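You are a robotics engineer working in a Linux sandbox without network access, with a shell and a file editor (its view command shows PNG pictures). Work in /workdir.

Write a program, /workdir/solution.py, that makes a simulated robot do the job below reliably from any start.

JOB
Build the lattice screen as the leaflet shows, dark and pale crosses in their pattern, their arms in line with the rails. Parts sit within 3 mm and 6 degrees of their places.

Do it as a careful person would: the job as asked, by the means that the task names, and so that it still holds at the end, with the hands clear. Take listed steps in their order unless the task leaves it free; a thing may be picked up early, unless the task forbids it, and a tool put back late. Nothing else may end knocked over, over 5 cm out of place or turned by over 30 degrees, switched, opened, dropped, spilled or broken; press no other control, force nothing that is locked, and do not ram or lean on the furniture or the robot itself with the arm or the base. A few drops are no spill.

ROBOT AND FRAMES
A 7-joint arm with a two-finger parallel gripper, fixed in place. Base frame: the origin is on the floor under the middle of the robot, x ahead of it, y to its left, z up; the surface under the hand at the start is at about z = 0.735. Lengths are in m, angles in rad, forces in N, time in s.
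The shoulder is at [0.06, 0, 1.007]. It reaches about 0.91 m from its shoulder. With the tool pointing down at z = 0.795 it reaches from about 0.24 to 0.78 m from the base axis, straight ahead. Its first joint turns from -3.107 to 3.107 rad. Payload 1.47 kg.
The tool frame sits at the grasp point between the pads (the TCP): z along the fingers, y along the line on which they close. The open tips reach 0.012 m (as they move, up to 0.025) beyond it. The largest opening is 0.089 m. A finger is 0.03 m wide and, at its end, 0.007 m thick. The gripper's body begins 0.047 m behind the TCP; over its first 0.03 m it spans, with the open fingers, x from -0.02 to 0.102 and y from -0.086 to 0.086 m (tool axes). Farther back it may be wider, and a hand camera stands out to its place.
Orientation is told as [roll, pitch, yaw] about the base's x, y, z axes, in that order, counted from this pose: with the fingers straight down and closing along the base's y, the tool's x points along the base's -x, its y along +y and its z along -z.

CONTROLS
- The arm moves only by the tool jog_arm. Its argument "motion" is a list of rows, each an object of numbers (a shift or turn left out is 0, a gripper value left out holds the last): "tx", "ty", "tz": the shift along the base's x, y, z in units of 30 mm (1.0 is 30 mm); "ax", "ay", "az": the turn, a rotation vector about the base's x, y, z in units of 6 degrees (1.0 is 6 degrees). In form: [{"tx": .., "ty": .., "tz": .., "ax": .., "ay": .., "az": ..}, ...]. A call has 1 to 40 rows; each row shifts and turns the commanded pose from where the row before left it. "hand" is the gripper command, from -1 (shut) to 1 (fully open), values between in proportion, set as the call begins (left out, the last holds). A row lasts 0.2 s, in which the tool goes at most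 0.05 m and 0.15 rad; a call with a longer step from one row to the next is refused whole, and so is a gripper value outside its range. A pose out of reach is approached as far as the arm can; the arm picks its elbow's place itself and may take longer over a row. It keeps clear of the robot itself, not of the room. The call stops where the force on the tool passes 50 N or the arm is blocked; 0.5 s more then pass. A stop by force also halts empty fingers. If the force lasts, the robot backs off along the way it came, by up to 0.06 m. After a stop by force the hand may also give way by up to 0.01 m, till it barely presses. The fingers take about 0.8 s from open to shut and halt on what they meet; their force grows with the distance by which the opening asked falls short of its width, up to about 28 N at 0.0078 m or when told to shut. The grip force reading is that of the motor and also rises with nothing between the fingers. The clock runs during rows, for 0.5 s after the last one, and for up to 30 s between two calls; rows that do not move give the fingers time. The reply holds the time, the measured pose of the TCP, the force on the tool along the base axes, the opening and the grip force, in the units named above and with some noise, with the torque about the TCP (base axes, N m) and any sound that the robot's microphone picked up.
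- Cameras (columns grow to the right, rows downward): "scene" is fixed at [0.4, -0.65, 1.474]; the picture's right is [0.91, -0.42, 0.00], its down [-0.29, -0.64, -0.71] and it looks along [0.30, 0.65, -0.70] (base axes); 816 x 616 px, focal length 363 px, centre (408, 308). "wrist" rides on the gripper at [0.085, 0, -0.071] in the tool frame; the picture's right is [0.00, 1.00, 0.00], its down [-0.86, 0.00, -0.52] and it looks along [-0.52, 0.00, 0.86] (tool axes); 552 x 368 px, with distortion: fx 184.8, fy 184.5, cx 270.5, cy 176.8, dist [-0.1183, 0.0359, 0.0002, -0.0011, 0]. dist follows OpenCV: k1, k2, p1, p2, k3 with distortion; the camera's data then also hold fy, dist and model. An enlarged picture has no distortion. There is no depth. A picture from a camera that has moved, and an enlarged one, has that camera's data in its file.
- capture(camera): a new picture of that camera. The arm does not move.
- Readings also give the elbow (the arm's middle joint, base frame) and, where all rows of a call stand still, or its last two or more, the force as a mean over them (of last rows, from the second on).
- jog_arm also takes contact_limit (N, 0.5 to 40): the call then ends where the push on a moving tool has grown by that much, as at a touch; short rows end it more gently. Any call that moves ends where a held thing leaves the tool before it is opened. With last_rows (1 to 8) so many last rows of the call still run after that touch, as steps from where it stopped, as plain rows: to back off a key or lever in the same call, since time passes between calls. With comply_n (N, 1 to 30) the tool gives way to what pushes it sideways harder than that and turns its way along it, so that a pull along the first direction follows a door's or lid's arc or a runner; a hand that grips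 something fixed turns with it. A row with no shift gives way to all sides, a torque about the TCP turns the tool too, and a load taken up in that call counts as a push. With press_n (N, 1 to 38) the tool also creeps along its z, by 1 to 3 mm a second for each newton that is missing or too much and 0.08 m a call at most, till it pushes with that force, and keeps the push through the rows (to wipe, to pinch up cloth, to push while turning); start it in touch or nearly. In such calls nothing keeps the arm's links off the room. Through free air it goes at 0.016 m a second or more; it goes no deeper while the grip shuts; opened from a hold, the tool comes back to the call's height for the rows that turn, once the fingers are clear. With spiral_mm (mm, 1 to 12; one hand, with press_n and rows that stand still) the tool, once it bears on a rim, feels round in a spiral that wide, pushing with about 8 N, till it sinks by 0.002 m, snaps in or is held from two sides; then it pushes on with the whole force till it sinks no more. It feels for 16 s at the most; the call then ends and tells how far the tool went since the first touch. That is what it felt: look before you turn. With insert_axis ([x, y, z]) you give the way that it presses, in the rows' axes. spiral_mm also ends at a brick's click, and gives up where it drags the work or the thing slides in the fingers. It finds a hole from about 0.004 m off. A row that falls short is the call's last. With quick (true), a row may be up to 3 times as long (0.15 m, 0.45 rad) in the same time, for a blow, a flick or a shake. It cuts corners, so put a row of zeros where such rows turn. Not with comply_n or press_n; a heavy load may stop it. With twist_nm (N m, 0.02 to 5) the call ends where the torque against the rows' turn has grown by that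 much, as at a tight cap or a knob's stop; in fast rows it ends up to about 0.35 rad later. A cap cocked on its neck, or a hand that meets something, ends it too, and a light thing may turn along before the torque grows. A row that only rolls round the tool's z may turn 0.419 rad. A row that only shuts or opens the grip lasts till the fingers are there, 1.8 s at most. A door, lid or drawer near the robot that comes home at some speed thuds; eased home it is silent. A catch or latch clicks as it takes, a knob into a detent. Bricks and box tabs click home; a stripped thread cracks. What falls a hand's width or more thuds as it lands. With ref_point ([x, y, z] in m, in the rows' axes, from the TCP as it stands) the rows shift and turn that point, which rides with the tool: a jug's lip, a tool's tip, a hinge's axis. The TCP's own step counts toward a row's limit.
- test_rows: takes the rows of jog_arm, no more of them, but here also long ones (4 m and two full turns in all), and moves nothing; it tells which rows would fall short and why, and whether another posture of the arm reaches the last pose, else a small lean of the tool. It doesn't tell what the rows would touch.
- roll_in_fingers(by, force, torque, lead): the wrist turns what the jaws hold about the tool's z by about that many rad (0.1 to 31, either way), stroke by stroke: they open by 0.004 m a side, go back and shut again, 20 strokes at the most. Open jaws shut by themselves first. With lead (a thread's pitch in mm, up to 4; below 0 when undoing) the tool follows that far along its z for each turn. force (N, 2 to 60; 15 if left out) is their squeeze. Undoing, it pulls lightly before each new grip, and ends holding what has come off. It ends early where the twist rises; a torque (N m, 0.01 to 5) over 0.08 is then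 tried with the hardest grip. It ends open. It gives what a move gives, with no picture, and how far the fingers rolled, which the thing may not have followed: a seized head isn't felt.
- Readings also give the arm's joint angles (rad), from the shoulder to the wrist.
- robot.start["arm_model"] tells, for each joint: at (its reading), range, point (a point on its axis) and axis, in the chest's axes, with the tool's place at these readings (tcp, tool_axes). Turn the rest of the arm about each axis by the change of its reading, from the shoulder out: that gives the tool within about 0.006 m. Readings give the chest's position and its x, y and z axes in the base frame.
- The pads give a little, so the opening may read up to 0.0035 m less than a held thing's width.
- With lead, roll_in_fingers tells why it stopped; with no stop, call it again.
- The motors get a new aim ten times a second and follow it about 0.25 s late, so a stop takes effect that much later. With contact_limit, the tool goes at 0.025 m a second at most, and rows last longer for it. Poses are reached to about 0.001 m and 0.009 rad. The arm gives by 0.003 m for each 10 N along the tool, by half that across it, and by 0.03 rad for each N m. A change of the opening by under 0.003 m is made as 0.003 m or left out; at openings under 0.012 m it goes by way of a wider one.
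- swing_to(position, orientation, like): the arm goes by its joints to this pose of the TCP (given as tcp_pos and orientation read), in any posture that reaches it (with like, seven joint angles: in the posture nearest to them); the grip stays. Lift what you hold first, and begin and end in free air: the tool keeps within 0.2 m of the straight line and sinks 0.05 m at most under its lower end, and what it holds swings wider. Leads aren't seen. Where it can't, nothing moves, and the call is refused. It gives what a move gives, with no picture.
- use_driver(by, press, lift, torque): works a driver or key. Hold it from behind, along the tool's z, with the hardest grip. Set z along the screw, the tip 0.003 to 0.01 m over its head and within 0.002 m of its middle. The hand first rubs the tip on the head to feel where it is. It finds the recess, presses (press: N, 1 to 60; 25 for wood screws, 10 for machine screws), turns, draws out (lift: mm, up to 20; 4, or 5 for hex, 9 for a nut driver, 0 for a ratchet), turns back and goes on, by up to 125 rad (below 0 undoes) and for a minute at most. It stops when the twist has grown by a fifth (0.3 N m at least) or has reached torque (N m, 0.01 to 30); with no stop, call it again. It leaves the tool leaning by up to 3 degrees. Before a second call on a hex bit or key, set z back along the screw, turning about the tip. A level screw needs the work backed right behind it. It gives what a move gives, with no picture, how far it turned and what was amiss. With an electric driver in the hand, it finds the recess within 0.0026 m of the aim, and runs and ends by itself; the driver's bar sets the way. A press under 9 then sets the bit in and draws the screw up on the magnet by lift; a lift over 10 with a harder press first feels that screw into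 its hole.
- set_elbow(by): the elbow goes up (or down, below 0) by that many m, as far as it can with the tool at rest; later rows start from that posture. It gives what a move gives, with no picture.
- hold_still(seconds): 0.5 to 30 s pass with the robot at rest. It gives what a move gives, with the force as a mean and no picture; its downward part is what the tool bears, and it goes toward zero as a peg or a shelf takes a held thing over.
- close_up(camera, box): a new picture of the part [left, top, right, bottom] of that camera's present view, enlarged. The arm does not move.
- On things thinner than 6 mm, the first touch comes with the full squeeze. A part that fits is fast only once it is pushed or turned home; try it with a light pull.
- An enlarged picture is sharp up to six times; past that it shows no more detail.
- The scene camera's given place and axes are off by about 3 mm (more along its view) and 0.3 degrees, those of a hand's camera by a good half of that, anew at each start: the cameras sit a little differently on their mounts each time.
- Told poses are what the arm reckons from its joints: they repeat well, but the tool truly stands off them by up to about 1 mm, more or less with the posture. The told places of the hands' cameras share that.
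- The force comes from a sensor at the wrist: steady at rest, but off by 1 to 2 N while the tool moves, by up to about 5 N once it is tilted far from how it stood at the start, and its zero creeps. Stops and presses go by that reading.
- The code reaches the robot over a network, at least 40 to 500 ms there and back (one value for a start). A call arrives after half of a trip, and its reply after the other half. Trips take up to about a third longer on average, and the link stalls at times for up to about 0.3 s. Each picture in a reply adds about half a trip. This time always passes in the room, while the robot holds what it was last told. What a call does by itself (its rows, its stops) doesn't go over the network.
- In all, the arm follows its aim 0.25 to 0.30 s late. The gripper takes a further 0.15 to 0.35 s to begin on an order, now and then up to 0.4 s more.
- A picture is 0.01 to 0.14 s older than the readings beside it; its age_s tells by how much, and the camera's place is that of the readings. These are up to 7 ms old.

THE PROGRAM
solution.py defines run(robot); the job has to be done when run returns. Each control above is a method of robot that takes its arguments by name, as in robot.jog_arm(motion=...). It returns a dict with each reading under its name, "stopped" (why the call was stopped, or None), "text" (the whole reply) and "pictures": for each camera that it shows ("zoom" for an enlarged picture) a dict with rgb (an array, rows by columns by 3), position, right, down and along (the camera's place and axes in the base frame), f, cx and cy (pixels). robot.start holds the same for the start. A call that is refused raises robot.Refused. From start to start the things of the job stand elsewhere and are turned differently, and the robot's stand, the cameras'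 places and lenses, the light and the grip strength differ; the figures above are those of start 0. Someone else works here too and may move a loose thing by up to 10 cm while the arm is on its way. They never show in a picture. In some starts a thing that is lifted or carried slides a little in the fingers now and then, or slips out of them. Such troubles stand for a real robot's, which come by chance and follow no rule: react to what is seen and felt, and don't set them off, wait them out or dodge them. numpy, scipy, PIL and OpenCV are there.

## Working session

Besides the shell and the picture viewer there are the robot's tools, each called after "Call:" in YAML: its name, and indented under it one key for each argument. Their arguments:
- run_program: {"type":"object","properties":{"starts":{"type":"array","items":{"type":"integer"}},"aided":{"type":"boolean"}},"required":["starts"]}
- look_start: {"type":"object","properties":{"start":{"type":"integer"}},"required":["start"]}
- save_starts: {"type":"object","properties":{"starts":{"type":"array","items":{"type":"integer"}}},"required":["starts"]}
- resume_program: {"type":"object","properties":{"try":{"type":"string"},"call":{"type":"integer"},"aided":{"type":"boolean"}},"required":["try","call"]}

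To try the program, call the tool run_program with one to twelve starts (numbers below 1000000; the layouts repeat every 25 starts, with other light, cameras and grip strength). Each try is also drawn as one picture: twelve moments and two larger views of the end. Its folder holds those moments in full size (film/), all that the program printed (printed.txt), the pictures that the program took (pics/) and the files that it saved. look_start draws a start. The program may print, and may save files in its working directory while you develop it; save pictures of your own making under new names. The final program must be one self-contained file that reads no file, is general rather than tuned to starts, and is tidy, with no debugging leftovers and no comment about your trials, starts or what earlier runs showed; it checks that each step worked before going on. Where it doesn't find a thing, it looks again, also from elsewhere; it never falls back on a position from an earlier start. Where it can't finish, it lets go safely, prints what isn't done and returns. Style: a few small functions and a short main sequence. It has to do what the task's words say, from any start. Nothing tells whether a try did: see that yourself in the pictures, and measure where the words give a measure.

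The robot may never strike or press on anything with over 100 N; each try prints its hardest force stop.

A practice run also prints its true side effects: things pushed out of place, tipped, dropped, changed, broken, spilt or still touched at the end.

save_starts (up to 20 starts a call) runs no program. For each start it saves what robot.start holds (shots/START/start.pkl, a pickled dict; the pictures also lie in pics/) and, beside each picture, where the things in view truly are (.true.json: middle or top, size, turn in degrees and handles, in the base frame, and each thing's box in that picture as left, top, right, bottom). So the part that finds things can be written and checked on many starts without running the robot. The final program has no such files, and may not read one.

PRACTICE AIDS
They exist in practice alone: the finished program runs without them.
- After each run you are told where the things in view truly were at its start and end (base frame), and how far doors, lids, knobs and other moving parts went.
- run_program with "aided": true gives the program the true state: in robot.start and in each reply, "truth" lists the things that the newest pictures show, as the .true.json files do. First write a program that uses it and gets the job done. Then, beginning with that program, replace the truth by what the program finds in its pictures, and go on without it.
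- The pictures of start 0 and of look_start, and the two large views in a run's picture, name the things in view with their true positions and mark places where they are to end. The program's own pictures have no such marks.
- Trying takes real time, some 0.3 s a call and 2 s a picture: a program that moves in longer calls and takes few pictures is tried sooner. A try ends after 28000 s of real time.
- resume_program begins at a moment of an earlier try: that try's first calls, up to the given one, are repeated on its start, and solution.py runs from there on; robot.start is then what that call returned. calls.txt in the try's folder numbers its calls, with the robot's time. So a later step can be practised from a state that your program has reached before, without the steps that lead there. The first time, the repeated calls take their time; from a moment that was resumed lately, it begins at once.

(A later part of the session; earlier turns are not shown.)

```bash
cd /workdir; cat src/a_geometry.py src/c_arm.py
```

```text
"""Builds the lattice screen of the leaflet from the loose parts on the table.

Parts are found by matching their outlines in pictures of the hand camera. Poses
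are 4x4 matrices in the robot's base frame; lengths are in metres.
"""
import copy
import functools
import itertools
from contextlib import suppress
from dataclasses import dataclass

import cv2
import numpy as np
from scipy.spatial.transform import Rotation

MM = 0.001
DEG = np.pi / 180
X, Y, Z = np.eye(3)


# ---------------------------------------------------------------- poses

def unit(v):
    return v / (np.linalg.norm(v, axis=-1, keepdims=True) + 1e-12)


def pose(place=(0, 0, 0), turn=(0, 0, 0)):
    """Poses from places and rotation vectors; takes arrays of them as well."""
    place, turn = np.broadcast_arrays(np.asarray(place, float), np.asarray(turn, float))
    result = np.zeros(place.shape[:-1] + (4, 4))
    matrices = Rotation.from_rotvec(turn.reshape(-1, 3).copy()).as_matrix()
    result[..., :3, :3] = matrices.reshape(place.shape[:-1] + (3, 3))
    result[..., :3, 3] = place
    result[..., 3, 3] = 1
    return result


def frame(place, x, y, z):
    result = np.eye(4)
    result[:3] = np.column_stack([x, y, z, place])
    return result


def inverse(t):
    return np.linalg.inv(t)


def apply(t, points):
    return np.asarray(points) @ t[:3, :3].T + t[:3, 3]


def nudged(t, shift=(0, 0, 0), turn=(0, 0, 0)):
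    """The pose shifted, and turned about its own origin, along the outer axes."""
    result = pose(shift, turn) @ np.where(np.arange(4) < 3, t, np.eye(4))
    result[..., :3, 3] += t[..., :3, 3]
    return result


def difference(a, b):
    """Shift and rotation vector that take pose a to pose b."""
    return b[:3, 3] - a[:3, 3], Rotation.from_matrix(b[:3, :3] @ a[:3, :3].T).as_rotvec()


def between(a, b, pace, turning):
    """Evenly spaced poses that lead from a to b, at most pace metres and turning radians apart."""
    shift, turn = difference(a, b)
    count = int(max(np.linalg.norm(shift) / pace, np.linalg.norm(turn) / turning)) + 1
    shares = np.arange(1, count + 1)[:, None] / count
    return list(nudged(a, shares * shift, shares * turn))


def near(a, b, distance, angle):
    shift, turn = difference(a, b)
    return np.linalg.norm(shift) < distance and np.linalg.norm(turn) < angle


def grid(*axes):
    return np.stack(np.meshgrid(*axes, indexing="ij"), -1).reshape(-1, len(axes))


def lattice(low, high, step):
    """Points that fill a box from wall to wall, at most step apart."""
    return grid(*(np.linspace(a, b, int(np.ceil((b - a) / step)) + 1) for a, b in zip(low, high)))


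def backed(tool, distance):
    return tool @ pose(-distance * Z)


def slant(where):
    """The angle of a pose's z axis from the vertical, up or down."""
    return np.arccos(np.minimum(abs(where[..., 2, 2]), 1))


# ---------------------------------------------------------------- shapes

def line_samples(a, b, face1, face2, sharp, step):
    """Rows of point, tangent, the normals of both faces, and whether it is a crease."""
    count = max(1, round(np.linalg.norm(b - a) / step))
    along = (np.arange(count) + 0.5)[:, None] / count
    rest = np.tile(np.r_[unit(b - a), face1, face2, sharp], (count, 1))
    return np.hstack([a + along * (b - a), rest])


class Lathe:
    """A turned body; its profile lists (height, radius) in mm from bottom to top."""

    def __init__(self, profile, place=np.eye(4), facets=36):
        self.place = place
        self.height, self.radius = np.array(profile, float).T * MM
        z = np.r_[self.height[0], self.height, self.height[-1]]
        r = np.r_[0, self.radius, 0]
        slopes = unit(np.c_[np.diff(z), -np.diff(r)])
        half = np.pi / facets
        rows = []
        for angle in np.arange(facets) * 2 * half:
            before, out, middle, after = (np.array([np.cos(a), np.sin(a), 0]) for a in
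                                          (angle - half, angle, angle + half, angle + 2 * half))
            for i in range(1, len(z) - 1):
                below, above = (s[0] * middle + s[1] * Z for s in slopes[i - 1:i + 1])
                rows.append(line_samples(r[i] * out + z[i] * Z, r[i] * after + z[i] * Z,
                                         below, above, below @ above < 0.8, 2 * MM))
                if i < len(z) - 2 and slopes[i, 0] > 0.1:
                    rows.append(line_samples(r[i] * out + z[i] * Z, r[i + 1] * out + z[i + 1] * Z,
                                             slopes[i, 0] * before + slopes[i, 1] * Z, above, 0, MM))
        self.edges = np.vstack(rows)

    def contains(self, p):
        radius = np.interp(p[..., 2], self.height, self.radius, left=0, right=0)
        return np.hypot(p[..., 0], p[..., 1]) < radius - 0.25 * MM


class Slab:
    """A board with a flat bottom; its top lists (x, height) in mm, and may have holes."""

    def __init__(self, top, bottom, thickness, holes=(), bore=8.5, place=np.eye(4)):
        self.place = place
        self.x, self.top = np.array(top, float).T * MM
        self.bottom, self.half = bottom * MM, thickness * MM / 2
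        corners = np.c_[np.r_[self.x[0], self.x, self.x[-1]], np.zeros(len(self.x) + 2),
                        np.r_[self.bottom, self.top, self.bottom]]
        following = np.roll(corners, -1, axis=0)
        normals = np.cross(unit(following - corners), Y)
        rows = []
        for i, (a, b) in enumerate(zip(corners, following)):
            rows.append(line_samples(a - self.half * Y, a + self.half * Y, normals[i - 1], normals[i],
                                     normals[i - 1] @ normals[i] < 0.8, 2 * MM))
            for side in (-Y, Y):
                rows.append(line_samples(a + self.half * side, b + self.half * side,
                                         normals[i], side, 1, 2 * MM))
        angles = np.linspace(0, 2 * np.pi, 25)
        rim = np.c_[np.cos(angles), np.sin(angles), 0 * angles] * bore * MM / 2
        for x, (z, face) in itertools.product(holes, ((self.top[0], Z), (self.bottom, -Z))):
            ring = rim + (x * MM, 0, z)
            rows += [line_samples(a, b, face, -face, 1, MM) for a, b in zip(ring, ring[1:])]
            for row in rows[-24:]:
                row[:, 9:12] = 0
        self.edges = np.vstack(rows)

    def contains(self, p):
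        top = np.interp(p[..., 0], self.x, self.top, left=-1, right=-1)
        skin = 0.25 * MM
        return ((abs(p[..., 1]) < self.half - skin) & (abs(p[..., 0]) < self.x[-1] - skin)
                & (p[..., 2] > self.bottom + skin) & (p[..., 2] < top - skin))


class Shape:
    """A rigid part made of lathes and slabs, with the edges that a camera can see of it."""

    SIGHTS = unit(np.random.default_rng(0).normal(size=(700, 3)))
    SAMPLES = 72

    def __init__(self, *bodies):
        self.bodies = [(body, inverse(body.place)) for body in bodies]
        rows = []
        for body in bodies:
            edges = body.edges.copy()
            edges[:, :12] = (edges[:, :12].reshape(-1, 4, 3) @ body.place[:3, :3].T).reshape(-1, 12)
            edges[:, :3] += body.place[:3, 3]
            rows.append(edges)
        edges = np.vstack(rows)
        self.edges = edges[~self.contains(edges[:, :3])]
        self.size = np.linalg.norm(self.edges[:, :3], axis=1).max()
        self.low, self.high = self.edges[:, :3].min(axis=0), self.edges[:, :3].max(axis=0)
        points = lattice(self.low + 0.3 * MM, self.high - 0.3 * MM, 3 * MM)
        self.filling = points[self.contains(points)]
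        cells = np.round(self.edges[:, :3] / (1.5 * MM))
        self.skin = self.edges[np.unique(cells, axis=0, return_index=True)[1], :3]
        self.points = np.vstack([self.filling, self.skin])
        self.sketches = np.full((len(self.SIGHTS), self.SAMPLES, 6), np.nan, np.float32)

    def contains(self, points):
        return np.any([body.contains(apply(back, points)) for body, back in self.bodies], axis=0)

    def outline(self, eye, creases=True):
        """Points and tangents of the edges in sight of the eye, in the part's frame."""
        sight = unit(eye - self.edges[:, :3])
        first, second = (np.einsum("ij,ij->i", self.edges[:, k:k + 3], sight) > 0.01 for k in (6, 9))
        shown = (first != second) | (first & second & (self.edges[:, 12] > 0) & creases)
        edges, sight = self.edges[shown], sight[shown]
        steps = np.r_[1:12:1.0, 12:40:2.0, 40:80:4.0] * MM
        hidden = self.contains(edges[:, None, :3] + sight[:, None] * steps[:, None]).any(axis=1)
        return edges[~hidden, :6]

    def sketch(self, sights):
        """A few outline samples for each direction of sight, worked out when first needed."""
        nearest = np.argmax(sights @ self.SIGHTS.T, axis=1)
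        for i in np.unique(nearest[np.isnan(self.sketches[nearest, 0, 0])]):
            edges = self.outline(self.SIGHTS[i] * 0.3, creases=False)
            self.sketches[i] = edges[np.random.default_rng(i).permutation(len(edges))[
                np.arange(self.SAMPLES) % len(edges)]]
        return self.sketches[nearest]


def bar(length, width, height, holes=(), bore=8.5, lift=0):
    top = [(-length / 2, height / 2 + lift), (length / 2, height / 2 + lift)]
    return Slab(top, lift - height / 2, width, holes, bore)


def mirrored(half):
    return [(-a, b) for a, b in reversed(half) if a] + list(half)


def peg(foot):
    return [(foot, 2.6), (foot + 2, 3.95), (foot + 8, 3.95)]


SPINDLE = [(0, 10.15), (3.6, 9.8), (7.8, 7.7), (11, 4.05), (15.5, 6.9), (20, 4.35), (23, 8), (26, 8),
           (26.001, 3.95), (32, 3.95), (34, 2.6)]
ARMS = [(9, 4), (12, 2.9), (17, 5.7), (21.5, 2.9), (24, 3.9)]
GABLE = [(0, 24), (12.5, 16.2), (27.6, 9.7), (41.5, 3.2), (50, -6.2)]
BUD = [(-13.999, 9), (-11, 9), (-7.5, 4.2), (-2.5, 8.8), (0, 9.5), (6, 10.15), (9, 8.95), (15.5, 4.7), (22, 1.5)]
HOLES = {"rail": (-75, -25, 25, 75), "rack": (-80, 0, 80), "long rack": (-95, -25, 25, 95)}
SHAPES = {
    "cross": Shape(Lathe(mirrored(SPINDLE)), Lathe(mirrored(ARMS), pose(turn=90 * DEG * Y))),
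    "arms": Shape(*(Lathe(ARMS, pose(turn=side * 90 * DEG * Y)) for side in (-1, 1))),
    "finial": Shape(Lathe(peg(-22) + BUD)),
    "crest": Shape(Slab(mirrored(GABLE), -16, 14),
                   *(Lathe(peg(-24), pose((x * MM, 0, 0))) for x in (-25, 25))),
    "rail": Shape(bar(200, 26, 18, HOLES["rail"])),
    "rack": Shape(bar(200, 24, 12, HOLES["rack"], 9.5)),
    "long rack": Shape(bar(220, 24, 12, HOLES["long rack"], 9.5)),
    "foot": Shape(bar(248, 88.5, 15, lift=-16.5), bar(200, 26, 18, HOLES["rail"])),
    "mat": Shape(bar(770, 545, 2, lift=-1)),
    "leaflet": Shape(bar(424, 300, 4)),
}


# ---------------------------------------------------------------- hand

DOWN = frame((0, 0, 0), -X, Y, -Z)
WRIST_CAMERA = frame((0.085, 0, -0.071), Y, (-0.856, 0, -0.517), (-0.517, 0, 0.856))


def fingertip(gap):
    """How far the fingers reach beyond the grasp point at this opening."""
    return np.sqrt(0.055 ** 2 - (gap / 2 - 0.009) ** 2) - 0.030


def hand_boxes(gap):
    """Boxes that enclose the hand, as low and high bounds along the tool's axes."""
    g, t = gap / 2 / MM, fingertip(gap) / MM
    finger = [(-15, 15, g, g + 7, t - 14, t), (-15, 15, g, g + 12, t - 40, t - 12),
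              (-12, 12, g, g + 22, t - 52, t - 34), (-12, 12, g, g + 35, t - 72, t - 48),
              (-12, 12, 30, max(g + 42, 72), -100, -47)]
    other = [(x0, x1, -y1, -y0, z0, z1) for x0, x1, y0, y1, z0, z1 in finger]
    body = [(-24, 24, -56, 56, -90, -47), (-42, 42, -52, 52, -190, -85), (-62, -30, -25, 25, -150, -85)]
    camera = [(68, 104, -16, 16, -100, -60), (30, 85, -7, 7, -135, -80)]
    return np.reshape(finger + other + body + camera, (-1, 3, 2)) * MM


@functools.cache
def hand_points(gap):
    """Points on the walls of the hand's boxes, closer together on the fingers."""
    walls = []
    for box in hand_boxes(gap):
        points = lattice(*box.T, 6 * MM if box[2, 1] > -30 * MM else 11 * MM)
        walls.append(points[np.isclose(points[..., None], box).any(axis=(1, 2))])
    return np.vstack(walls)


# ---------------------------------------------------------------- arm

class Linkage:
    """The arm's kinematics, with the elbow up and as little swivel as may be."""

    def __init__(self, start):
        model = start["arm_model"]
        chest = frame(start["chest position"], *start["chest axes"])
        self.at, self.range = np.array(model["at"]), np.array(model["range"])
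        self.points = apply(chest, model["point"])
        self.axes = unit(np.array(model["axis"]) @ chest[:3, :3].T)
        self.tool = chest @ frame(model["tcp"], *model["tool_axes"])
        self.shoulder = self.points[0]

    def forward(self, angles):
        """Tool poses, and the points and axes of the joints, for rows of joint angles."""
        link, points, axes = pose(np.zeros((len(angles), 3))), [], []
        for point, axis, turn in zip(self.points, self.axes, (angles - self.at).T):
            points.append(link[:, :3, :3] @ point + link[:, :3, 3])
            axes.append(link[:, :3, :3] @ axis)
            link = link @ pose(point, turn[:, None] * axis) @ pose(-point)
        return link @ self.tool, np.stack(points, 1), np.stack(axes, 1)

    def solve(self, tools):
        """Joint angles for tool poses, and whether each lies well within reach."""
        place = tools[:, :3, 3] - 0.2 * tools[:, :3, 2] - self.shoulder
        azimuth = np.arctan2(place[:, 1], place[:, 0])
        angles = np.tile([0, 0.3, 0, 1.6, 0, 1.3, 0], (len(tools), 1))
        angles[:, 0] = azimuth
        angles[:, 6] = azimuth - np.arctan2(tools[:, 1, 0] + tools[:, 0, 1], tools[:, 0, 0] - tools[:, 1, 1])
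        ease = np.array([0, 0, 2e-5, 0, 4e-6, 0, 0])
        for _ in range(14):
            reached, points, axes = self.forward(angles)
            turn = Rotation.from_matrix(tools[:, :3, :3] @ reached[:, :3, :3].transpose(0, 2, 1))
            error = np.c_[tools[:, :3, 3] - reached[:, :3, 3], 0.3 * turn.as_rotvec()]
            slopes = np.dstack([np.cross(axes, reached[:, None, :3, 3] - points), 0.3 * axes])
            step = np.linalg.solve(slopes @ slopes.transpose(0, 2, 1) + np.diag(ease + 1e-5),
                                   slopes @ error[..., None] - (ease * angles)[..., None])[..., 0]
            angles += step / np.maximum(1, abs(step).max(axis=1, keepdims=True) / 0.5)
            angles[:, 3] = np.maximum(angles[:, 3], 0.45)
        angles[:, 6] = (angles[:, 6] + np.pi) % (2 * np.pi) - np.pi
        within = (angles > self.range[:, 0] + 0.06) & (angles < self.range[:, 1] - 0.06)
        within[:, [2, 4]] &= abs(angles[:, [2, 4]]) < (0.7, 2)
        return angles, within.all(axis=1) & (np.linalg.norm(error, axis=1) < MM)


def in_calls(poses):
    """The poses in portions that one call of the robot takes."""
    return np.array_split(np.array(poses), -(-len(poses) // 40))


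class Mishap(Exception):
    """Something is not as it was thought to be; the robot has to look again."""


class Arm:
    """Moves the robot and takes pictures with its hand camera."""

    def __init__(self, robot):
        self.robot, self.linkage = robot, Linkage(robot.start)
        self.read(robot.start)
        self.aim = self.tool

    def read(self, reply):
        self.reply, self.gap = reply, reply["finger_gap"]
        turn = Rotation.from_euler("xyz", reply["orientation"]).as_rotvec()
        self.tool = pose(reply["tcp_pos"], turn) @ DOWN
        note("   ", reply["clock"], reply["tcp_pos"], reply["orientation"], "F", reply["force"], "gap", self.gap, "j", reply["joint angles"][2], reply["joint angles"][6], reply["stopped"])

    def follow(self, poses, **options):
        """Goes through the poses, one to a row; tells whether nothing stopped the arm."""
        poses = [step for a, b in zip([self.aim, *poses], poses) for step in between(a, b, 48 * MM, 0.145)]
        for chunk in in_calls(poses):
            steps = [difference(a, b) for a, b in zip([self.aim, *chunk], chunk)]
            rows = [dict(zip(("tx", "ty", "tz", "ax", "ay", "az"),
                             np.r_[shift / 0.03, turn / (6 * DEG)].tolist())) for shift, turn in steps]
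            self.read(self.robot.jog_arm(motion=rows, **options))
            if self.reply["stopped"]:
                self.aim = self.tool
                return False
            self.aim = chunk[-1]
        return True

    def glide(self, target, pace=20 * MM, rest=1, **options):
        """Goes straight to the target by pace metres a row; tells whether nothing stopped it."""
        return self.follow(between(self.aim, target, pace, 0.1) + [target] * rest, **options)

    def reached(self, target):
        return near(self.tool, target, 2 * MM, 1.2 * DEG)

    def move(self, target, **options):
        """Goes straight to the target through free air, and makes sure that it is there."""
        for _ in range(3):
            if not self.glide(target, **options):
                break
            if self.reached(target):
                return
            self.aim = self.tool
            self.raise_elbow()
        raise Mishap(f"the arm did not reach its aim: {self.reply['stopped']}")

    def swing(self, target):
        """Goes by the joints to the target, in the posture that the plans count on."""
        turn = Rotation.from_matrix((target @ inverse(DOWN))[:3, :3])
        with suppress(self.robot.Refused):
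            self.read(self.robot.swing_to(position=target[:3, 3].tolist(), orientation=turn.as_euler("xyz").tolist(),
                                          like=self.linkage.solve(target[None])[0][0].tolist()))
        self.aim = self.tool

    def raise_elbow(self):
        """Undoes the swivel that the elbow takes on in long moves."""
        angles = self.linkage.solve(self.tool[None])[0]
        elbow = self.linkage.forward(angles)[1][0, 3]
        if np.linalg.norm(elbow - self.reply["elbow"]) > 0.05:
            note("elbow off", elbow - self.reply["elbow"], angles)
            self.read(self.robot.set_elbow(by=0.2))
            note("elbow now", elbow - self.reply["elbow"])

    def grip(self, gap):
        hand = float(np.clip(gap / 0.0444 - 1, -1, 1))
        self.follow([self.aim], hand=hand)

    def picture(self, box):
        return View.taken(self.robot.close_up(camera="wrist", box=box)["pictures"]["zoom"], self.gap)

    def picture_of(self, points):
        """An enlarged picture that shows as many of the points as it can."""
        local = apply(inverse(self.tool @ WRIST_CAMERA), points)
        flat = local[:, :2] / np.maximum(local[:, 2:], 0.02)
        flat /= np.maximum(1, np.linalg.norm(flat, axis=1, keepdims=True) / 1.5)
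        square = (flat ** 2).sum(axis=1, keepdims=True)
        pixels = (270.5, 176.8) + 184.7 * flat * (1 - 0.118 * square + 0.036 * square ** 2)
        size = np.array([552, 368])
        half = size / 2 * np.clip(((np.ptp(pixels, axis=0) + 12) / size).max(), 0.17, 0.85)
        middle = np.clip((pixels.min(axis=0) + pixels.max(axis=0)) / 2, half + 1, size - half - 1)
        return self.picture(np.r_[middle - half, middle + half].tolist())
```

```bash
cd /workdir; cat src/b_vision.py src/d_find.py
```

```text
# ---------------------------------------------------------------- pictures

def sample(image, pixels):
    """The image's values at these pixels, zero outside it."""
    flat = pixels.reshape(-1, 2).astype(np.float32)
    padded = np.pad(flat, ((0, -len(flat) % 1024 or 1024), (0, 0))).reshape(-1, 1024, 2)
    values = cv2.remap(image, padded, None, cv2.INTER_LINEAR).reshape(padded.size // 2, -1)
    return values[:len(flat)].reshape(pixels.shape[:-1] + values.shape[1:])


class View:
    """An undistorted picture of the hand camera with its edge strengths."""

    mount = np.eye(4)       # how the camera truly sits, against its told place

    def __init__(self, rgb, told, f, centre, free):
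        """free tells for each pixel how far ahead of the camera the hand blocks the sight."""
        self.told, self.f, self.centre, self.free = told, f, centre, free.astype(np.float32)
        self.rgb = np.round(rgb).astype(np.uint8)
        level = cv2.GaussianBlur(rgb.mean(axis=2), (0, 0), 4)[..., None] + 25
        gx, gy = (cv2.Sobel(rgb, cv2.CV_32F, *d) / (8 * level) for d in ((1, 0), (0, 1)))
        self.tensor = np.dstack([(gx * gx - gy * gy).sum(2), 2 * (gx * gy).sum(2),
                                 (gx * gx + gy * gy).sum(2)])
        self.faint = max(0.015 ** 2, 6 * np.quantile(self.tensor[..., 2], 0.3))
        self.spreads = {}

    @classmethod
    def taken(cls, picture, gap):
        told = frame(picture["position"], picture["right"], picture["down"], picture["along"])
        told[:3, :3] = Rotation.from_matrix(told[:3, :3]).as_matrix()
        f, centre = picture["f"], np.array([picture["cx"], picture["cy"]]) - 0.5
        height, width = picture["rgb"].shape[:2]
        pixels = grid(np.arange(1.5, height, 4), np.arange(1.5, width, 4))[:, ::-1]
        rays = np.c_[(pixels - centre) / f, np.ones(len(pixels))] @ WRIST_CAMERA[:3, :3].T + 1e-9
        walls = hand_boxes(gap)[:-2] + np.array([-MM, MM]) - WRIST_CAMERA[:3, 3, None]
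        hits = walls / rays[:, None, :, None]
        enter, leave = hits.min(axis=3).max(axis=2), hits.max(axis=3).min(axis=2)
        free = np.where((enter < leave) & (enter > 0), enter, 9).min(axis=1).reshape(-1, (width + 2) // 4)
        free = cv2.resize(free, (width, height), interpolation=cv2.INTER_NEAREST)
        free[:3] = free[-3:] = free[:, :3] = free[:, -3:] = 0
        rgb = cv2.GaussianBlur(picture["rgb"].astype(np.float32), (0, 0), 0.8)
        return cls(rgb, told, f, centre, cv2.erode(free, np.ones((3, 3))))

    def plumb(self, height, step):
        """The same sight by a camera that looks straight down, with pixels of step metres there."""
        eye = self.camera[:3, 3]
        upright = frame(eye, X, -Y, -Z)
        f, half = (eye[2] - height) / step, int(1.4 * (eye[2] - height) / step)
        offsets = (grid(*[np.arange(2 * half)] * 2)[:, ::-1] - half).reshape(2 * half, -1, 2)
        pixels = self.project(apply(upright, np.dstack([offsets / f, np.ones(offsets.shape[:2])])))
        free = sample(self.free, pixels)[..., 0] * (np.linalg.norm(offsets, axis=2) < half)
        x, y, w, h = cv2.boundingRect((free > 1).astype(np.uint8))
        part = np.s_[y:y + h, x:x + w]
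        rgb = cv2.remap(np.float32(self.rgb), pixels[part].astype(np.float32), None, cv2.INTER_LINEAR,
                        borderMode=cv2.BORDER_REPLICATE)
        view = View(rgb, upright @ inverse(View.mount), f, half - np.array([x, y]), free[part])
        view.faint = self.faint * (self.f / f) ** 2
        return view

    def behind(self, things):
        """The same view, in which these things block the sight as well."""
        view = copy.copy(self)
        view.spreads = {}
        for thing in things:
            local = apply(inverse(self.camera) @ thing.pose, thing.shape.points)
            pixels = np.round(self.pixels(local)).astype(int)
            shown = ((pixels >= 0) & (pixels < self.free.shape[::-1])).all(axis=1) & (local[:, 2] > 0.02)
            if shown.any():
                depth = np.full_like(self.free, 9)
                np.minimum.at(depth, tuple(pixels[shown].T[::-1]), local[shown, 2].astype(np.float32) + 3 * MM)
                width = 2 * round(1.6 * MM * self.f / np.median(local[shown, 2])) + 1
                view.free = np.minimum(view.free, cv2.erode(depth, np.ones((width, width))))
        return view

    @property
    def camera(self):
        return self.told @ View.mount

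    def pixels(self, local):
        return self.centre + self.f * local[..., :2] / np.maximum(local[..., 2:], 1e-3)

    def project(self, points):
        return self.pixels(apply(inverse(self.camera), points))

    def sees(self, points):
        local = apply(inverse(self.camera), points)
        return sample(self.free, self.pixels(local))[..., 0] > np.maximum(local[..., 2], 0.01)

    def scale(self, point):
        """Pixels to a metre at that point."""
        return self.f / max(apply(inverse(self.camera), point)[2], 0.02)

    def answers(self, slack):
        """For each of eight directions, how clearly such an edge lies within slack pixels."""
        slack = int(np.clip(round(slack), 0, 12))
        if slack not in self.spreads:
            energy, free = self.tensor[..., 2:] + 1e-12, self.free[..., None] > 1
            angles = np.arange(8) * np.pi / 4
            aligned = self.tensor[..., :2] @ np.float32([np.cos(angles), np.sin(angles)]) / energy
            edges = np.maximum(2 * aligned - 1, 0) * energy / (energy + 1.5 * self.faint) * free
            disc = cv2.getStructuringElement(cv2.MORPH_ELLIPSE, (2 * slack + 1,) * 2)
            spread = cv2.GaussianBlur(cv2.dilate(edges.astype(np.float32), disc), (0, 0), 0.5 + 0.4 * slack)
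            spread -= 0.9 * cv2.blur(spread, (9 + 4 * slack,) * 2)
            self.spreads[slack] = (100 * spread * free).astype(np.int8).transpose(2, 0, 1)
        return self.spreads[slack]


def picture_normals(points, tangents):
    """Unit normals in the picture of edges that are given in the camera's frame."""
    along = tangents[..., :2] * points[..., 2:] - points[..., :2] * tangents[..., 2:]
    return unit(np.stack([-along[..., 1], along[..., 0]], -1))


def doubled(normals):
    x, y = normals[..., 0], normals[..., 1]
    return np.stack([x * x - y * y, 2 * x * y], -1)


def match_edges(view, shape, where, reach):
    """Seeks the picture's edge across each outline sample, up to reach metres off.

    Gives the samples in the camera's frame, how each pixel offset changes with its sample's
    place, the offsets found, and their clearness from 0 to 1.
    """
    to_camera = inverse(view.camera) @ where
    edges = shape.outline(inverse(to_camera)[:3, 3])
    points, tangents = apply(to_camera, edges[:, :3]), edges[:, 3:] @ to_camera[:3, :3].T
    kept = view.sees(apply(where, edges[:, :3])) & (abs((unit(points) * tangents).sum(1)) < 0.97)
    points, tangents = points[kept], tangents[kept]
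    normals = picture_normals(points, tangents)
    span = max(reach * view.scale(where[:3, 3]), 2.5)
    steps = np.arange(-np.ceil(span), np.ceil(span) + 0.1, 0.5)
    found = sample(view.tensor, view.pixels(points)[:, None] + normals[:, None] * steps[:, None])
    aligned = (found[..., :2] * doubled(normals)[:, None]).sum(-1)
    strength = np.maximum(aligned - 0.6 * found[..., 2], 0) / 0.4
    peak = (strength[:, 1:-1] >= strength[:, :-2]) & (strength[:, 1:-1] > strength[:, 2:])
    clear = strength[:, 1:-1] / (strength[:, 1:-1] + view.faint) * peak
    best = np.argmax(clear * strength[:, 1:-1] ** 0.1 * np.exp(-(steps[1:-1] / span) ** 2), axis=1)
    rows = np.arange(len(points))
    left, middle, right = (np.sqrt(strength[rows, best + k]) for k in range(3))
    between = np.clip((left - right) / (left - 2 * middle + right - 1e-9) / 2, -0.5, 0.5)
    slopes = np.c_[normals, -(normals * points[:, :2]).sum(1) / points[:, 2]] * view.f / points[:, 2:]
    return points, slopes, steps[best + 1] + between / 2, clear[rows, best]


def edge_equations(view, shape, where, reach):
    """Weighted equations in a nudge of the part (six unknowns) and of the camera (six more)."""
    points, slopes, offsets, clear = match_edges(view, shape, where, reach)
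    scale = view.scale(where[:3, 3])
    outer = slopes @ view.camera[:3, :3].T
    arms = apply(view.camera, points) - where[:3, 3]
    rows = np.hstack([outer, np.cross(arms, outer), -slopes, -np.cross(points, slopes)])
    weights = np.sqrt(clear) / (1 + (offsets / max(reach * scale / 2.5, 0.9)) ** 2) / 3
    agree = clear * np.exp(-(offsets / max(0.4 * MM * scale, 1.0)) ** 2)
    return rows * weights[:, None], offsets * weights, agree


def fit(shape, where, views, shift=20, turn=30, axes=np.eye(4), reaches=(2.5, 2, 1.5, 1, 0.7, 0.7)):
    """Refines a pose on the pictures. Gives it and the share of its outline that they bear out.

    shift (mm) and turn (degrees) tell how far off the given pose may be, along each of the axes.
    """
    start, agree = where, np.zeros(0)
    doubt = np.r_[np.ones(3) * shift * MM, np.ones(3) * turn * DEG]
    trust = np.kron(np.eye(2), axes[:3, :3].T) / doubt[:, None]
    for reach in reaches:
        sets = [edge_equations(view, shape, where, reach * MM) for view in views]
        rows, offsets, agree = (np.concatenate(column) for column in zip(*sets))
        step = np.linalg.lstsq(np.vstack([rows[:, :6], trust]),
                               np.r_[offsets, trust @ np.concatenate(difference(where, start))],
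                               rcond=None)[0]
        where = nudged(where, step[:3], step[3:])
    return where, agree.sum() / max(len(agree), 100)


def calibrate(sightings, reaches=(7, 6, 5, 4, 3, 3, 2, 2, 1.5, 1, 0.7, 0.7)):
    """Fits the camera's mount together with the poses of (shape, pose, views) sightings."""
    poses = [where for _, where, _ in sightings]
    doubt = np.array([3 * MM, 3 * MM, 7 * MM] + [0.4 * DEG] * 3)
    for reach in reaches:
        size = 6 * len(poses) + 6
        normal, right = np.eye(size), np.zeros(size)
        for i, (shape, _, views) in enumerate(sightings):
            at = np.r_[6 * i:6 * i + 6, size - 6:size]
            for view in views:
                rows, offsets, _ = edge_equations(view, shape, poses[i], reach * MM)
                normal[np.ix_(at, at)] += rows.T @ rows / 10
                right[at] += rows.T @ offsets / 10
        normal[-6:, -6:] += np.diag(doubt ** -2.0)
        right[-6:] -= np.concatenate(difference(np.eye(4), View.mount)) / doubt ** 2
        steps = np.linalg.solve(normal, right).reshape(-1, 2, 3)
        poses = [nudged(where, *step) for where, step in zip(poses, steps)]
        View.mount = View.mount @ pose(*steps[-1])
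    return poses


def sketched(view, shape, poses):
    """Pixels and edge directions of the shape's sketch in each of many poses."""
    local = (inverse(view.camera) @ poses).astype(np.float32)
    turns, places = local[:, :3, :3], local[:, None, :3, 3]
    sketch = shape.sketch(unit(-(places @ turns)[:, 0]))
    points = sketch[..., :3] @ turns.transpose(0, 2, 1) + places
    normals = picture_normals(points, sketch[..., 3:] @ turns.transpose(0, 2, 1))
    directions = np.round(np.arctan2(normals[..., 1], normals[..., 0]) * 8 / np.pi).astype(int) % 8
    return np.round(view.pixels(points)).astype(int), directions


def rate(shape, poses, views, slack):
    """How well each of many poses lays the outline on the pictures' edges."""
    total, count = np.zeros(len(poses)), np.zeros(len(poses))
    for view in views:
        pixels, directions = sketched(view, shape, poses)
        x, y = np.clip(pixels, 0, np.array(view.free.shape[::-1]) - 1).transpose(2, 0, 1)
        total += view.answers(slack * view.scale(poses[0, :3, 3]))[directions, y, x].sum(1) / 100
        count += (view.free[y, x] > 1).sum(1)
    return total / np.maximum(count, 0.6 * Shape.SAMPLES * min(len(views), 2))


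def climb(shape, where, views, shift, turn, slacks=(2, 2, 1, 1)):
    """Moves a rough pose uphill by random trials of shrinking spread; gives it and its rating."""
    random = np.random.default_rng(0)
    for round_, slack in enumerate(slacks):
        trials = random.normal(size=(2, 120, 3)) * random.random((2, 120, 1)) * 0.7 ** round_
        trials[:, 0] = 0
        poses = nudged(where, trials[0] * shift, trials[1] * turn)
        ratings = rate(shape, poses, views, slack * MM)
        where = poses[ratings.argmax()]
    return where, ratings.max()


def match(kind, where, views, *doubts):
    """Fits a thing to the pictures, as fit does; a cross's arms are sought all round its spindle."""
    best = fit(SHAPES[kind], where, views, *doubts)
    if kind == "cross":
        angles = np.arange(-90, 90, 3) * DEG
        spins = best[0] @ pose(turn=np.outer(angles, Z))
        spin = rate(SHAPES["arms"], spins, views, MM).argmax()
        if abs(angles[spin]) > 2 * DEG:
            best = max(best, fit(SHAPES[kind], spins[spin], views, *doubts), key=lambda result: result[1])
    return best


# ---------------------------------------------------------------- finding things

TABLE, MAT = 0.735, 0.744
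LYING = pose(turn=90 * DEG * X)
# How things may rest: kind, lean, height of the middle in mm, and the turns to try in degrees.
RESTS = [("cross", np.eye(4), 34, range(0, 180, 22)), ("cross", LYING, 10, range(0, 180, 10)),
         ("finial", np.eye(4), 22, [0]), ("finial", LYING, 10, range(0, 360, 15)),
         ("crest", np.eye(4), 24, range(0, 180, 6)), ("crest", LYING, 7, range(0, 360, 8)),
         ("rail", np.eye(4), 9, range(0, 180, 3)), ("rail", LYING, 13, range(0, 180, 3)),
         ("foot", np.eye(4), 25, range(0, 180, 3))]
GUESSES = {"cross": 60, "finial": 30, "crest": 25, "rail": 30, "foot": 8}
SURE = {"cross": 0.26, "finial": 0.34, "crest": 0.5, "rail": 0.58, "foot": 0.25}


def scan(view, rests, wanted):
    """Slides sketches of resting things over one picture; gives (rating, kind, pose) of the best."""
    block, border = 48, 160
    view = view.plumb(MAT + 0.02, MM)
    answers = np.pad(view.answers(2), ((0, 0), (border, border + block), (border, border + block)))
    height, width = np.array(answers.shape[1:]) // 2
    phases = answers[:, :2 * height, :2 * width].reshape(8, height, 2, width, 2).transpose(2, 4, 0, 1, 3)
    windows = np.lib.stride_tricks.sliding_window_view(phases.copy(), (block // 2,) * 2, axis=(3, 4))
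    eye, found = view.camera[:3, 3], []
    corners = [(x, y) for x, y in grid(*(np.arange(0, size, block) for size in view.free.shape[::-1]))
               if view.free[y:y + block, x:x + block].max() > 1]
    for kind, lean, lift, turns in rests:
        leans = pose(turn=np.outer(turns, Z) * DEG) @ lean
        depth = eye[2] - MAT - lift * MM
        for corner in corners:
            middle = apply(view.camera, np.r_[(np.add(corner, block / 2) - view.centre) / view.f, 1] * depth)
            if not wanted(middle):
                continue
            pixels, directions = sketched(view, SHAPES[kind], nudged(leans, middle))
            x, y = np.clip(pixels - block // 2 + border, 0,
                           (2 * width - block - 1, 2 * height - block - 1)).transpose(2, 0, 1)
            ratings = windows[y % 2, x % 2, directions, y // 2, x // 2].sum(axis=1, dtype=np.int16)
            k, row, column = np.unravel_index(ratings.argmax(), ratings.shape)
            shift = np.array([2 * column - block / 2, block / 2 - 2 * row, 0]) * depth / view.f
            found.append((ratings.max() / 100 / Shape.SAMPLES, kind, nudged(leans[k], middle + shift), eye))
    return found


@dataclass(eq=False)
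class Thing:
    kind: str
    pose: np.ndarray
    support: float = 1.0
    dark: bool = False
    moves: int = 0

    @property
    def shape(self):
        return SHAPES[self.kind]

    @property
    def place(self):
        return self.pose[:3, 3]

    @property
    def points(self):
        return apply(self.pose, self.shape.points)

    @property
    def sureness(self):
        """Above 1 where the pictures bear the thing out."""
        return self.support / SURE[self.kind]

    def overlaps(self, other):
        if np.linalg.norm(self.place - other.place) > self.shape.size + other.shape.size:
            return False
        inside = other.shape.contains(apply(inverse(other.pose) @ self.pose, self.shape.filling))
        return inside.sum() > 0.12 * min(len(self.shape.filling), len(other.shape.filling))

    def tone(self, views):
        """How bright the thing's middle looks."""
        points = apply(self.pose, lattice(-4 * MM * np.ones(3), 4 * MM * np.ones(3), 2 * MM))
        return np.median([np.median(sample(view.rgb, view.project(points))[:, 1])
                          for view in best_views(views, self.kind, self.pose)])


def best_views(views, kind, where, count=5):
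    """The views that show most of the thing, and largest."""
    points = apply(where, SHAPES[kind].skin[::5])
    shares = [view.sees(points).mean() for view in views]
    order = np.argsort([-share ** 2 * view.scale(where[:3, 3]) for share, view in zip(shares, views)])
    return [views[i] for i in order if shares[i] > 0.5][:count]


def settle(kind, where, views):
    """Fits a thing to the pictures; a row of holes may at first be matched one hole off."""
    slides = (0, -50, 50) if kind in ("rail", "foot") else (0,)
    return max((Thing(kind, *match(kind, where @ pose(slide * MM * X), views)) for slide in slides),
               key=lambda thing: thing.support)


def confirm(kind, where, eye, views):
    """Follows up a guess from one picture in all those that show the place."""
    shape, views = SHAPES[kind], best_views(views, kind, where)
    if not views:
        return Thing(kind, where, 0)
    sight = (where[:3, 3] - eye) / (where[2, 3] - eye[2])
    poses = nudged(where, np.outer(np.arange(-12, 40, 2) * MM, sight))
    where = poses[rate(shape, poses, views, 2 * MM).argmax()]
    return settle(kind, climb(shape, where, views, 3 * MM, 7 * MM / shape.size)[0], views)


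def search(views, kinds, wanted, known=()):
    """The things of these kinds that the pictures show at wanted places besides the known ones, surest first."""
    rests = [rest for rest in RESTS if rest[0] in kinds]
    guesses = sorted((guess for view in views for guess in scan(view, rests, wanted)), key=lambda g: -g[0])
    tried, candidates, found = {kind: [] for kind in kinds}, [], []
    for _, kind, where, eye in guesses:
        if len(tried[kind]) == GUESSES[kind] or any(map(Thing(kind, where).overlaps, known)):
            continue
        if not any(np.linalg.norm(other[:2, 3] - where[:2, 3]) < 12 * MM
                   and (abs((other[:3, :3] * where[:3, :3]).sum(axis=0))[[0, 2]] > 0.9).all()
                   for other in tried[kind]):
            tried[kind].append(where)
            candidates.append(confirm(kind, where, eye, views))
    for thing in sorted(candidates, key=lambda thing: -thing.sureness):
        if thing.sureness > 1 and not any(map(thing.overlaps, [*known, *found])):
            found.append(thing)
    return found


def locate_held(thing, tool, view, firm):
    """Fits a held thing to the picture; it may have slid down between the pads, and turned there."""
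    turn = (0.7, 3, 0.7) if firm and thing.kind in ("rail", "crest") else 3
    reaches = (3, 2, 1.5, 1, 0.7, 0.7) if firm else (6, 5, 4, 3, 2, 1.5, 1, 0.7, 0.7)
    stayed = match(thing.kind, thing.pose, [view], 0.6, turn, tool, reaches)
    across = tool[:3, 1]
    trials = grid(np.arange(-4, 21, 4) * MM, np.arange(-15, 16, 5) * DEG)
    slides = nudged(thing.pose, trials[:, :1] * (across * across[2] - Z), trials[:, 1:] * across)
    slid, _ = max((fit(thing.shape, where, [view], (1, 1, 3), turn, tool, reaches) for where in slides),
                  key=lambda result: result[1])
    slid = match(thing.kind, slid, [view], (2, 1, 2), turn, tool, reaches)
    note("held", thing.kind, *[(round(s, 2), (tool[:3, :3].T @ difference(thing.pose, w)[0] / MM).round(1), (tool[:3, :3].T @ difference(thing.pose, w)[1] / DEG).round(1)) for w, s in (stayed, slid)], "SLID" * int(slid[1] > stayed[1] + 0.05))
    return slid if slid[1] > stayed[1] + 0.05 else stayed
```

```bash
cd /workdir; cat src/e_plan.py src/z_dev.py
```

```text
# ---------------------------------------------------------------- planning

APPROACH, RETREAT, HOVER = 55 * MM, 45 * MM, 26 * MM


class Relief:
    """The height of all that stands on the table, swollen by a range of safety margins."""

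    CELL, CORNER, CELLS = 2 * MM, -0.5, 800
    MARGINS = np.array([0, 2, 4, 8, 14, 22]) * MM
    LINK = 70 * MM

    def __init__(self, things, table):
        height = np.full((self.CELLS, self.CELLS), table, np.float32)
        for thing in things:
            points = thing.points
            np.maximum.at(height, self.cells(points), points[:, 2].astype(np.float32))
        layers = []
        for wider, margin in zip(np.diff(np.r_[self.MARGINS, self.LINK]), np.r_[self.MARGINS[1:], self.LINK]):
            width = 2 * round(wider / self.CELL) + 1
            height = cv2.dilate(height, cv2.getStructuringElement(cv2.MORPH_ELLIPSE, (width, width)))
            layers.append(height + np.float32(0.75 * margin))
        self.layers, self.for_links = np.dstack(layers[:-1]), layers[-1]

    def cells(self, points):
        cells = np.clip((points[..., :2] - self.CORNER) / self.CELL, 0, self.CELLS - 1).astype(int)
        return cells[..., 0], cells[..., 1]

    def margin(self, points):
        """For each set of points, the widest of the margins that it keeps."""
        kept = (points[..., 2:] > self.layers[self.cells(points)]).all(axis=-2)
        return self.MARGINS[kept.sum(axis=-1)]

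    def margin_at(self, poses, points):
        return self.margin(points @ poses[..., :3, :3].swapaxes(-1, -2) + poses[..., None, :3, 3])

    def admits(self, linkage, tools, wrist=2.7):
        """Joint angles for the tool poses, and whether the arm gets there with its links clear."""
        angles, reached = linkage.solve(tools)
        joints = linkage.forward(angles)[1]
        ends = np.stack([joints[:, 6], backed(tools, 0.26)[:, :3, 3], joints[:, 5], joints[:, 3]], axis=1)
        points = np.linspace(ends[:, :-1], ends[:, 1:], 12)
        clear = (points[..., 2] > self.for_links[self.cells(points)]).all(axis=(0, 2))
        return angles, reached & clear & (abs(angles[:, 6]) < wrist)


@dataclass
class Grasp:
    """A way to hold a part: the tool's pose in the part's frame before and after the fingers shut."""
    tool: np.ndarray
    hold: np.ndarray
    width: float
    opening: float
    cost: float
    firm: bool
    rolled: bool


def grasp(kind, width, touch, turn, lean, pitch, roll, depth, aside):
    """The fingers close on the point touch, depth from their tips and aside of their middle.

    With lean they take a part that lies on its side. With roll they come at a slant to
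    its faces, to reach farther, and the part tips as they shut. In mm and degrees.
    """
    tip = fingertip(width * MM) / MM
    base = pose(np.array(touch) * MM, turn * DEG * Z) @ pose(turn=lean * DEG * X) @ pose(turn=pitch * DEG * Y)
    tool, hold = (base @ pose(turn=angle * DEG * X) @ DOWN @ pose((aside * MM, 0, (depth - tip) * MM))
                  for angle in (roll, 0))
    x, y, z = apply(inverse(tool), SHAPES[kind].skin).T / MM
    gripped, passed = y[(abs(x) < 15.5) & (z < tip + 0.5)], y[(abs(x) < 17) & (z < tip + 2)]
    if ((z < -43) & (x > -65)).any() or (not roll and np.ptp(gripped) > width + 0.3):
        return None
    middle = (gripped.min() + gripped.max()) / 2 if roll else 0
    opening = 2 * np.ceil(abs(passed - middle).max() + 6)
    central = not (touch[0] or aside or (kind == "cross" and turn % 180 + touch[2]))
    firm = central and not (lean or roll) and abs(pitch) <= 30 and depth >= 3
    cost = (abs(pitch) + 3 * abs(roll) + abs(touch[0]) / 3 + abs(aside) - 3 * depth + opening / 2) / 30
    return Grasp(tool @ pose(middle * MM * Y), hold, width * MM, opening * MM, cost + (not firm), firm, bool(roll))


@functools.cache
def grasps(kind):
    """All the ways to hold a part of this kind."""
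    middle, sides, around, none, lying = [(0, 0, 0)], (0, 180), range(0, 360, 15), [0], (-90, 90)
    pitches, steep = range(-45, 46, 15), range(-90, 91, 15)
    corners = [(9, 0), (4, 0), (6, 9), (6, -9), (4, 10), (4, -10), (3, 11.5), (3, -11.5)]
    # width, then the choices of touch, turn, lean, pitch, roll and (depth, aside)
    options = {
        "cross": [(20.3, middle, sides, none, pitches, none, [(9, 0)]),
                  (48, middle, (90, 270), none, steep, none, corners[:6]),
                  (16, [(0, 0, 24.5)], around, none, steep, none, corners)],
        "finial": [(20, [(0, 0, 5.6)], around, none, steep, none, corners)],
        "rail": [(26, [(x, 0, 0) for x in (0, -40, 40, -75, 75)], sides, none, pitches, (0, -8, 8, -15, 15, -20, 20),
                  [(5, 0), (3, 0), (0, 0), (0, 8), (0, -8), (-2, 8), (-2, -8), (-4, 0)]),
                 (18, [(x, 0, 0) for x in (0, -50, 50)], sides, lying, (0, -15, 15), (0, -15, 15), [(-5, 0)])],
        "crest": [(14, [(0, 0, 0), (-22, 0, -2), (22, 0, -2)], sides, none, pitches, range(-30, 31, 10),
                   [(12, 0), (7, 0)]),
                  (14, middle, sides, none, pitches, none, [(-11, 0)]),
                  (40, [(0, 0, 4)], sides, lying, pitches, none, [(4, 0), (0, 0), (-3, 0)])],
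    }[kind]
    found = (grasp(kind, width, *choice[:-1], *choice[-1])
             for width, *choices in options for choice in itertools.product(*choices))
    return sorted(filter(None, found), key=lambda way: way.cost)


def retakes(kind, rest):
    """The best two ways to take a part that rests like this on a flat top, and to set it upright."""
    floor = apply(rest, SHAPES[kind].skin)[:, 2].min()
    way = next(way for way in grasps(kind) if max(way.hold[2, 2], (rest @ way.tool)[2, 2]) < -0.7
               and apply(rest @ way.tool, hand_points(way.opening))[:, 2].min() > floor + 3.5 * MM)
    return [(way.tool @ pose(turn=turn * Z), way.opening) for turn in (0, np.pi)]


def alike(kind, where):
    """The poses in which the part looks the same, as far as its grasps don't cover them."""
    return [where, where @ pose(turn=np.pi * X)] if kind in ("cross", "rail") else [where]


def strain(tools, angles):
    """How awkward these tool poses are."""
    wrung = np.maximum(abs(angles[:, [4, 6]]) - (1.2, 2), 0).sum(axis=1)
    return slant(tools) + 2 * wrung + np.maximum(0.9 - angles[:, 3], 0) + np.maximum(0.4 - angles[:, 5], 0)


def crowding(margin):
    return np.interp(margin / MM, (2, 4, 8, 14), (1.2, 0.6, 0.2, 0))


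def workable(linkage, relief, tools, back):
    """The strain of each tool pose; infinite if the arm can't take it or back off from it."""
    steep = np.flatnonzero(tools[:, 2, 2] < np.where(tools[:, 2, 3] < TABLE + 0.24, -0.45, 0.1))
    costs = np.full(len(tools), np.inf)
    if len(steep):
        angles, admitted = relief.admits(linkage, tools[steep])
        admitted &= relief.admits(linkage, backed(tools[steep], back))[1]
        costs[steep[admitted]] = strain(tools[steep], angles)[admitted]
    return costs


def leeway(relief, tool, opening):
    """The margin that the open hand keeps on its way to and from this pose."""
    way = np.array([backed(tool, back * MM) for back in (0, 6, 12, 20, 30, 42)])
    return relief.margin_at(way, hand_points(opening)).min()


def pickups(linkage, relief, thing, firm):
    """The ways to take the thing from where it is, as (cost, pose of the thing, grasp), best first."""
    options = [(where, one) for where in alike(thing.kind, thing.pose) for one in grasps(thing.kind)
               if one.firm or not firm]
    tools = np.array([where @ one.tool for where, one in options])
    possible = np.flatnonzero((relief.margin_at(tools, hand_points(0.03)[::12]) > 0) | firm)
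    costs = workable(linkage, relief, tools[possible], APPROACH) + [options[i][1].cost for i in possible]
    found = []
    for i, cost in sorted(zip(possible, costs), key=lambda pair: pair[1]):
        if cost == np.inf or (len(found) > 12 and cost > found[12][0]):
            break
        margin = leeway(relief, tools[i], options[i][1].opening)
        if margin > 0:
            found = sorted(found + [(cost + crowding(margin), *options[i])], key=lambda way: way[0])
    return found


def delivery(linkage, relief, goals, tool_in_part, opening):
    """The best of the (cost, pose) goals for a part that is held like this, or None."""
    tools = np.array([where for _, where in goals]) @ tool_in_part
    costs = workable(linkage, relief, tools, RETREAT) + [cost for cost, _ in goals]
    best = None
    for i in np.argsort(costs):
        if costs[i] == np.inf or (best and costs[i] > best[0]):
            break
        margin, above = leeway(relief, tools[i], opening), nudged(tools[i], HOVER * Z)
        if margin > 0 and relief.admits(linkage, above[None])[1][0]:
            best = min(best or (np.inf,), (costs[i] + crowding(margin), goals[i][1]), key=lambda goal: goal[0])
    return best


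def sweep(linkage, ends, corners, pace, turning):
    """Tool poses through the corners (x, y, z, share of the turn) between two sets of joint angles."""
    swing = abs(ends[1] - ends[0]) @ (0.5, 0.3, 0.3, 0.3, 0.5, 0.5, 1)
    steps = []
    for a, b in zip(corners, corners[1:]):
        count = int(np.ceil(max(np.linalg.norm(b[:3] - a[:3]) / pace, (b[3] - a[3]) * swing / turning)))
        steps += [*np.linspace(a, b, count + 1)[1:], b]
    steps = np.array(steps)
    tools = linkage.forward(ends[0] + steps[:, 3:] * (ends[1] - ends[0]))[0]
    tools[:, :3, 3] = steps[:, :3]
    return tools


def ways_between(start, goal, detours, cruise):
    """Lists of corners from one place to another: short and low ones first, yet above cruise if they can be."""
    ways = {}
    for rise, lift, drop, detour in itertools.product((0, 15, 30, 50, 80, 120, 170, 230, 300), (0, 50, 500),
                                                      (0, 30, 500), [None, *itertools.product(detours, (0.5, 0, 1))]):
        height = min(start[2], goal[2]) + rise * MM
        first, last = (p + np.clip(height - p[2], 0, up * MM) * Z for p, up in ((start, lift), (goal, drop)))
        middle = [(*first, 0), *([(*detour[0][:2], height, detour[1])] if detour else []), (*last, 1)]
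        corners = np.array([(*start, 0), *middle, (*goal, 1)])
        corners = corners[np.r_[True, np.abs(np.diff(corners, axis=0)).max(axis=1) > 1e-7]]
        length = np.linalg.norm(np.diff(corners[:, :3], axis=0), axis=1).sum()
        low = min(corner[2] for corner in middle) < cruise and np.linalg.norm((goal - start)[:2]) > 0.02
        ways[corners.tobytes()] = (length + 0.5 * corners[:, 2].max() + 0.01 * len(corners) + 0.5 * low, corners)
    return [corners for _, corners in sorted(ways.values(), key=lambda way: way[0])]


def route(linkage, relief, start, goal, body, detours, cruise):
    """Rows of tool poses that take the body's points clear of everything to the goal, or None."""
    ends = linkage.solve(np.array([start, goal]))[0]
    margins = relief.margin_at(np.array([start, goal]), body)
    ways = ways_between(start[:3, 3], goal[:3, 3], detours, cruise)
    for wish, corners in itertools.product((22 * MM, 8 * MM), ways):
        tools = sweep(linkage, ends, corners, 8 * MM, 0.06)
        needs = [wish]
        for end, margin in zip((start, goal), margins):
            aside = np.linalg.norm(tools[:, :2, 3] - end[:2, 3], axis=1)
            turned = np.linalg.norm(tools[:, :3, :3] - end[:3, :3], axis=(1, 2))
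            needs.append(margin + 0.3 * aside + 0.02 * turned)
        need = functools.reduce(np.minimum, needs)
        need = Relief.MARGINS[np.searchsorted(Relief.MARGINS, need + 1e-6) - 1]
        if all((relief.margin_at(tools[::skip], body) >= need[::skip]).all() for skip in (8, 1)):
            angles, admitted = relief.admits(linkage, tools, wrist=3)
            away = np.linalg.norm(tools[:, :3, 3] - start[:3, 3], axis=1) > 0.03
            if admitted[away].all() and (abs(np.diff(angles[:, 6])) < 1).all():
                return [*sweep(linkage, ends, corners, 30 * MM, 0.13)[:-1], goal]
    return None


_LOG = None
_N = [0]
def note(*a):
    global _LOG
    import time
    if _LOG is None: _LOG = open('log.txt', 'w')
    with np.printoptions(suppress=True, linewidth=250):
        print(f"{time.process_time():.0f}", *(str(x).replace('\n', ' ').replace('np.float64','').replace('array','') for x in a), file=_LOG, flush=True)
def show(view, shape, where):
    _N[0] += 1
    im = np.clip(255 * (view.rgb / 255) ** 0.65, 0, 255).astype(np.uint8)
    e = shape.outline((inverse(where) @ view.camera)[:3, 3]); P = apply(where, e[:, :3])
    for p, ok in zip(view.project(P), view.sees(P)):
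        if abs(p).max() < 5000: cv2.circle(im, tuple(np.round(p * 16).astype(int)), 9, (0, 255, 0) if ok else (255, 0, 0), -1, cv2.LINE_AA, 4)
    cv2.imwrite(f'fit{_N[0]:03d}.jpg', im[..., ::-1])
    return f'fit{_N[0]:03d}'
def dump(b):
    import pickle
    _N[0] += 1
    pickle.dump([(t.kind, t.pose, t.dark) for t in [b.foot] + b.loose], open(f'lay{_N[0]:03d}.pkl', 'wb'))
    return f'lay{_N[0]:03d}'
_TODO = [("crest", 35, 3), ("rail", 62, 22)]
def experiment(b):
    import os, resource
    if os.getcwd().endswith("start10") and _TODO:
        while _TODO:
            kind, roll, drop = _TODO.pop(0)
            th = min((x for x in b.loose if x.kind == kind), key=b.distance_from_screen)
            goals = [(c, nudged(w, drop * MM * Z)) for c, w in b.free_places(th, b.mat_places(kind, pose(turn=roll * DEG * X))) if b.distance_from_screen(Thing(kind, w)) > 0.1]
            while not b.pick(th, *b.plan(th, goals, False)[1:]): pass
            g = b.deliver(goals); b.travel(nudged(g @ inverse(b.in_hand), HOVER * Z)); b.arm.glide(g @ inverse(b.in_hand), 3 * MM, contact_limit=4); b.let_go(g)
        raise Mishap("experiment")
    return f"{os.getcwd()} {resource.getrusage(0).ru_maxrss // 1000} MB"
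```

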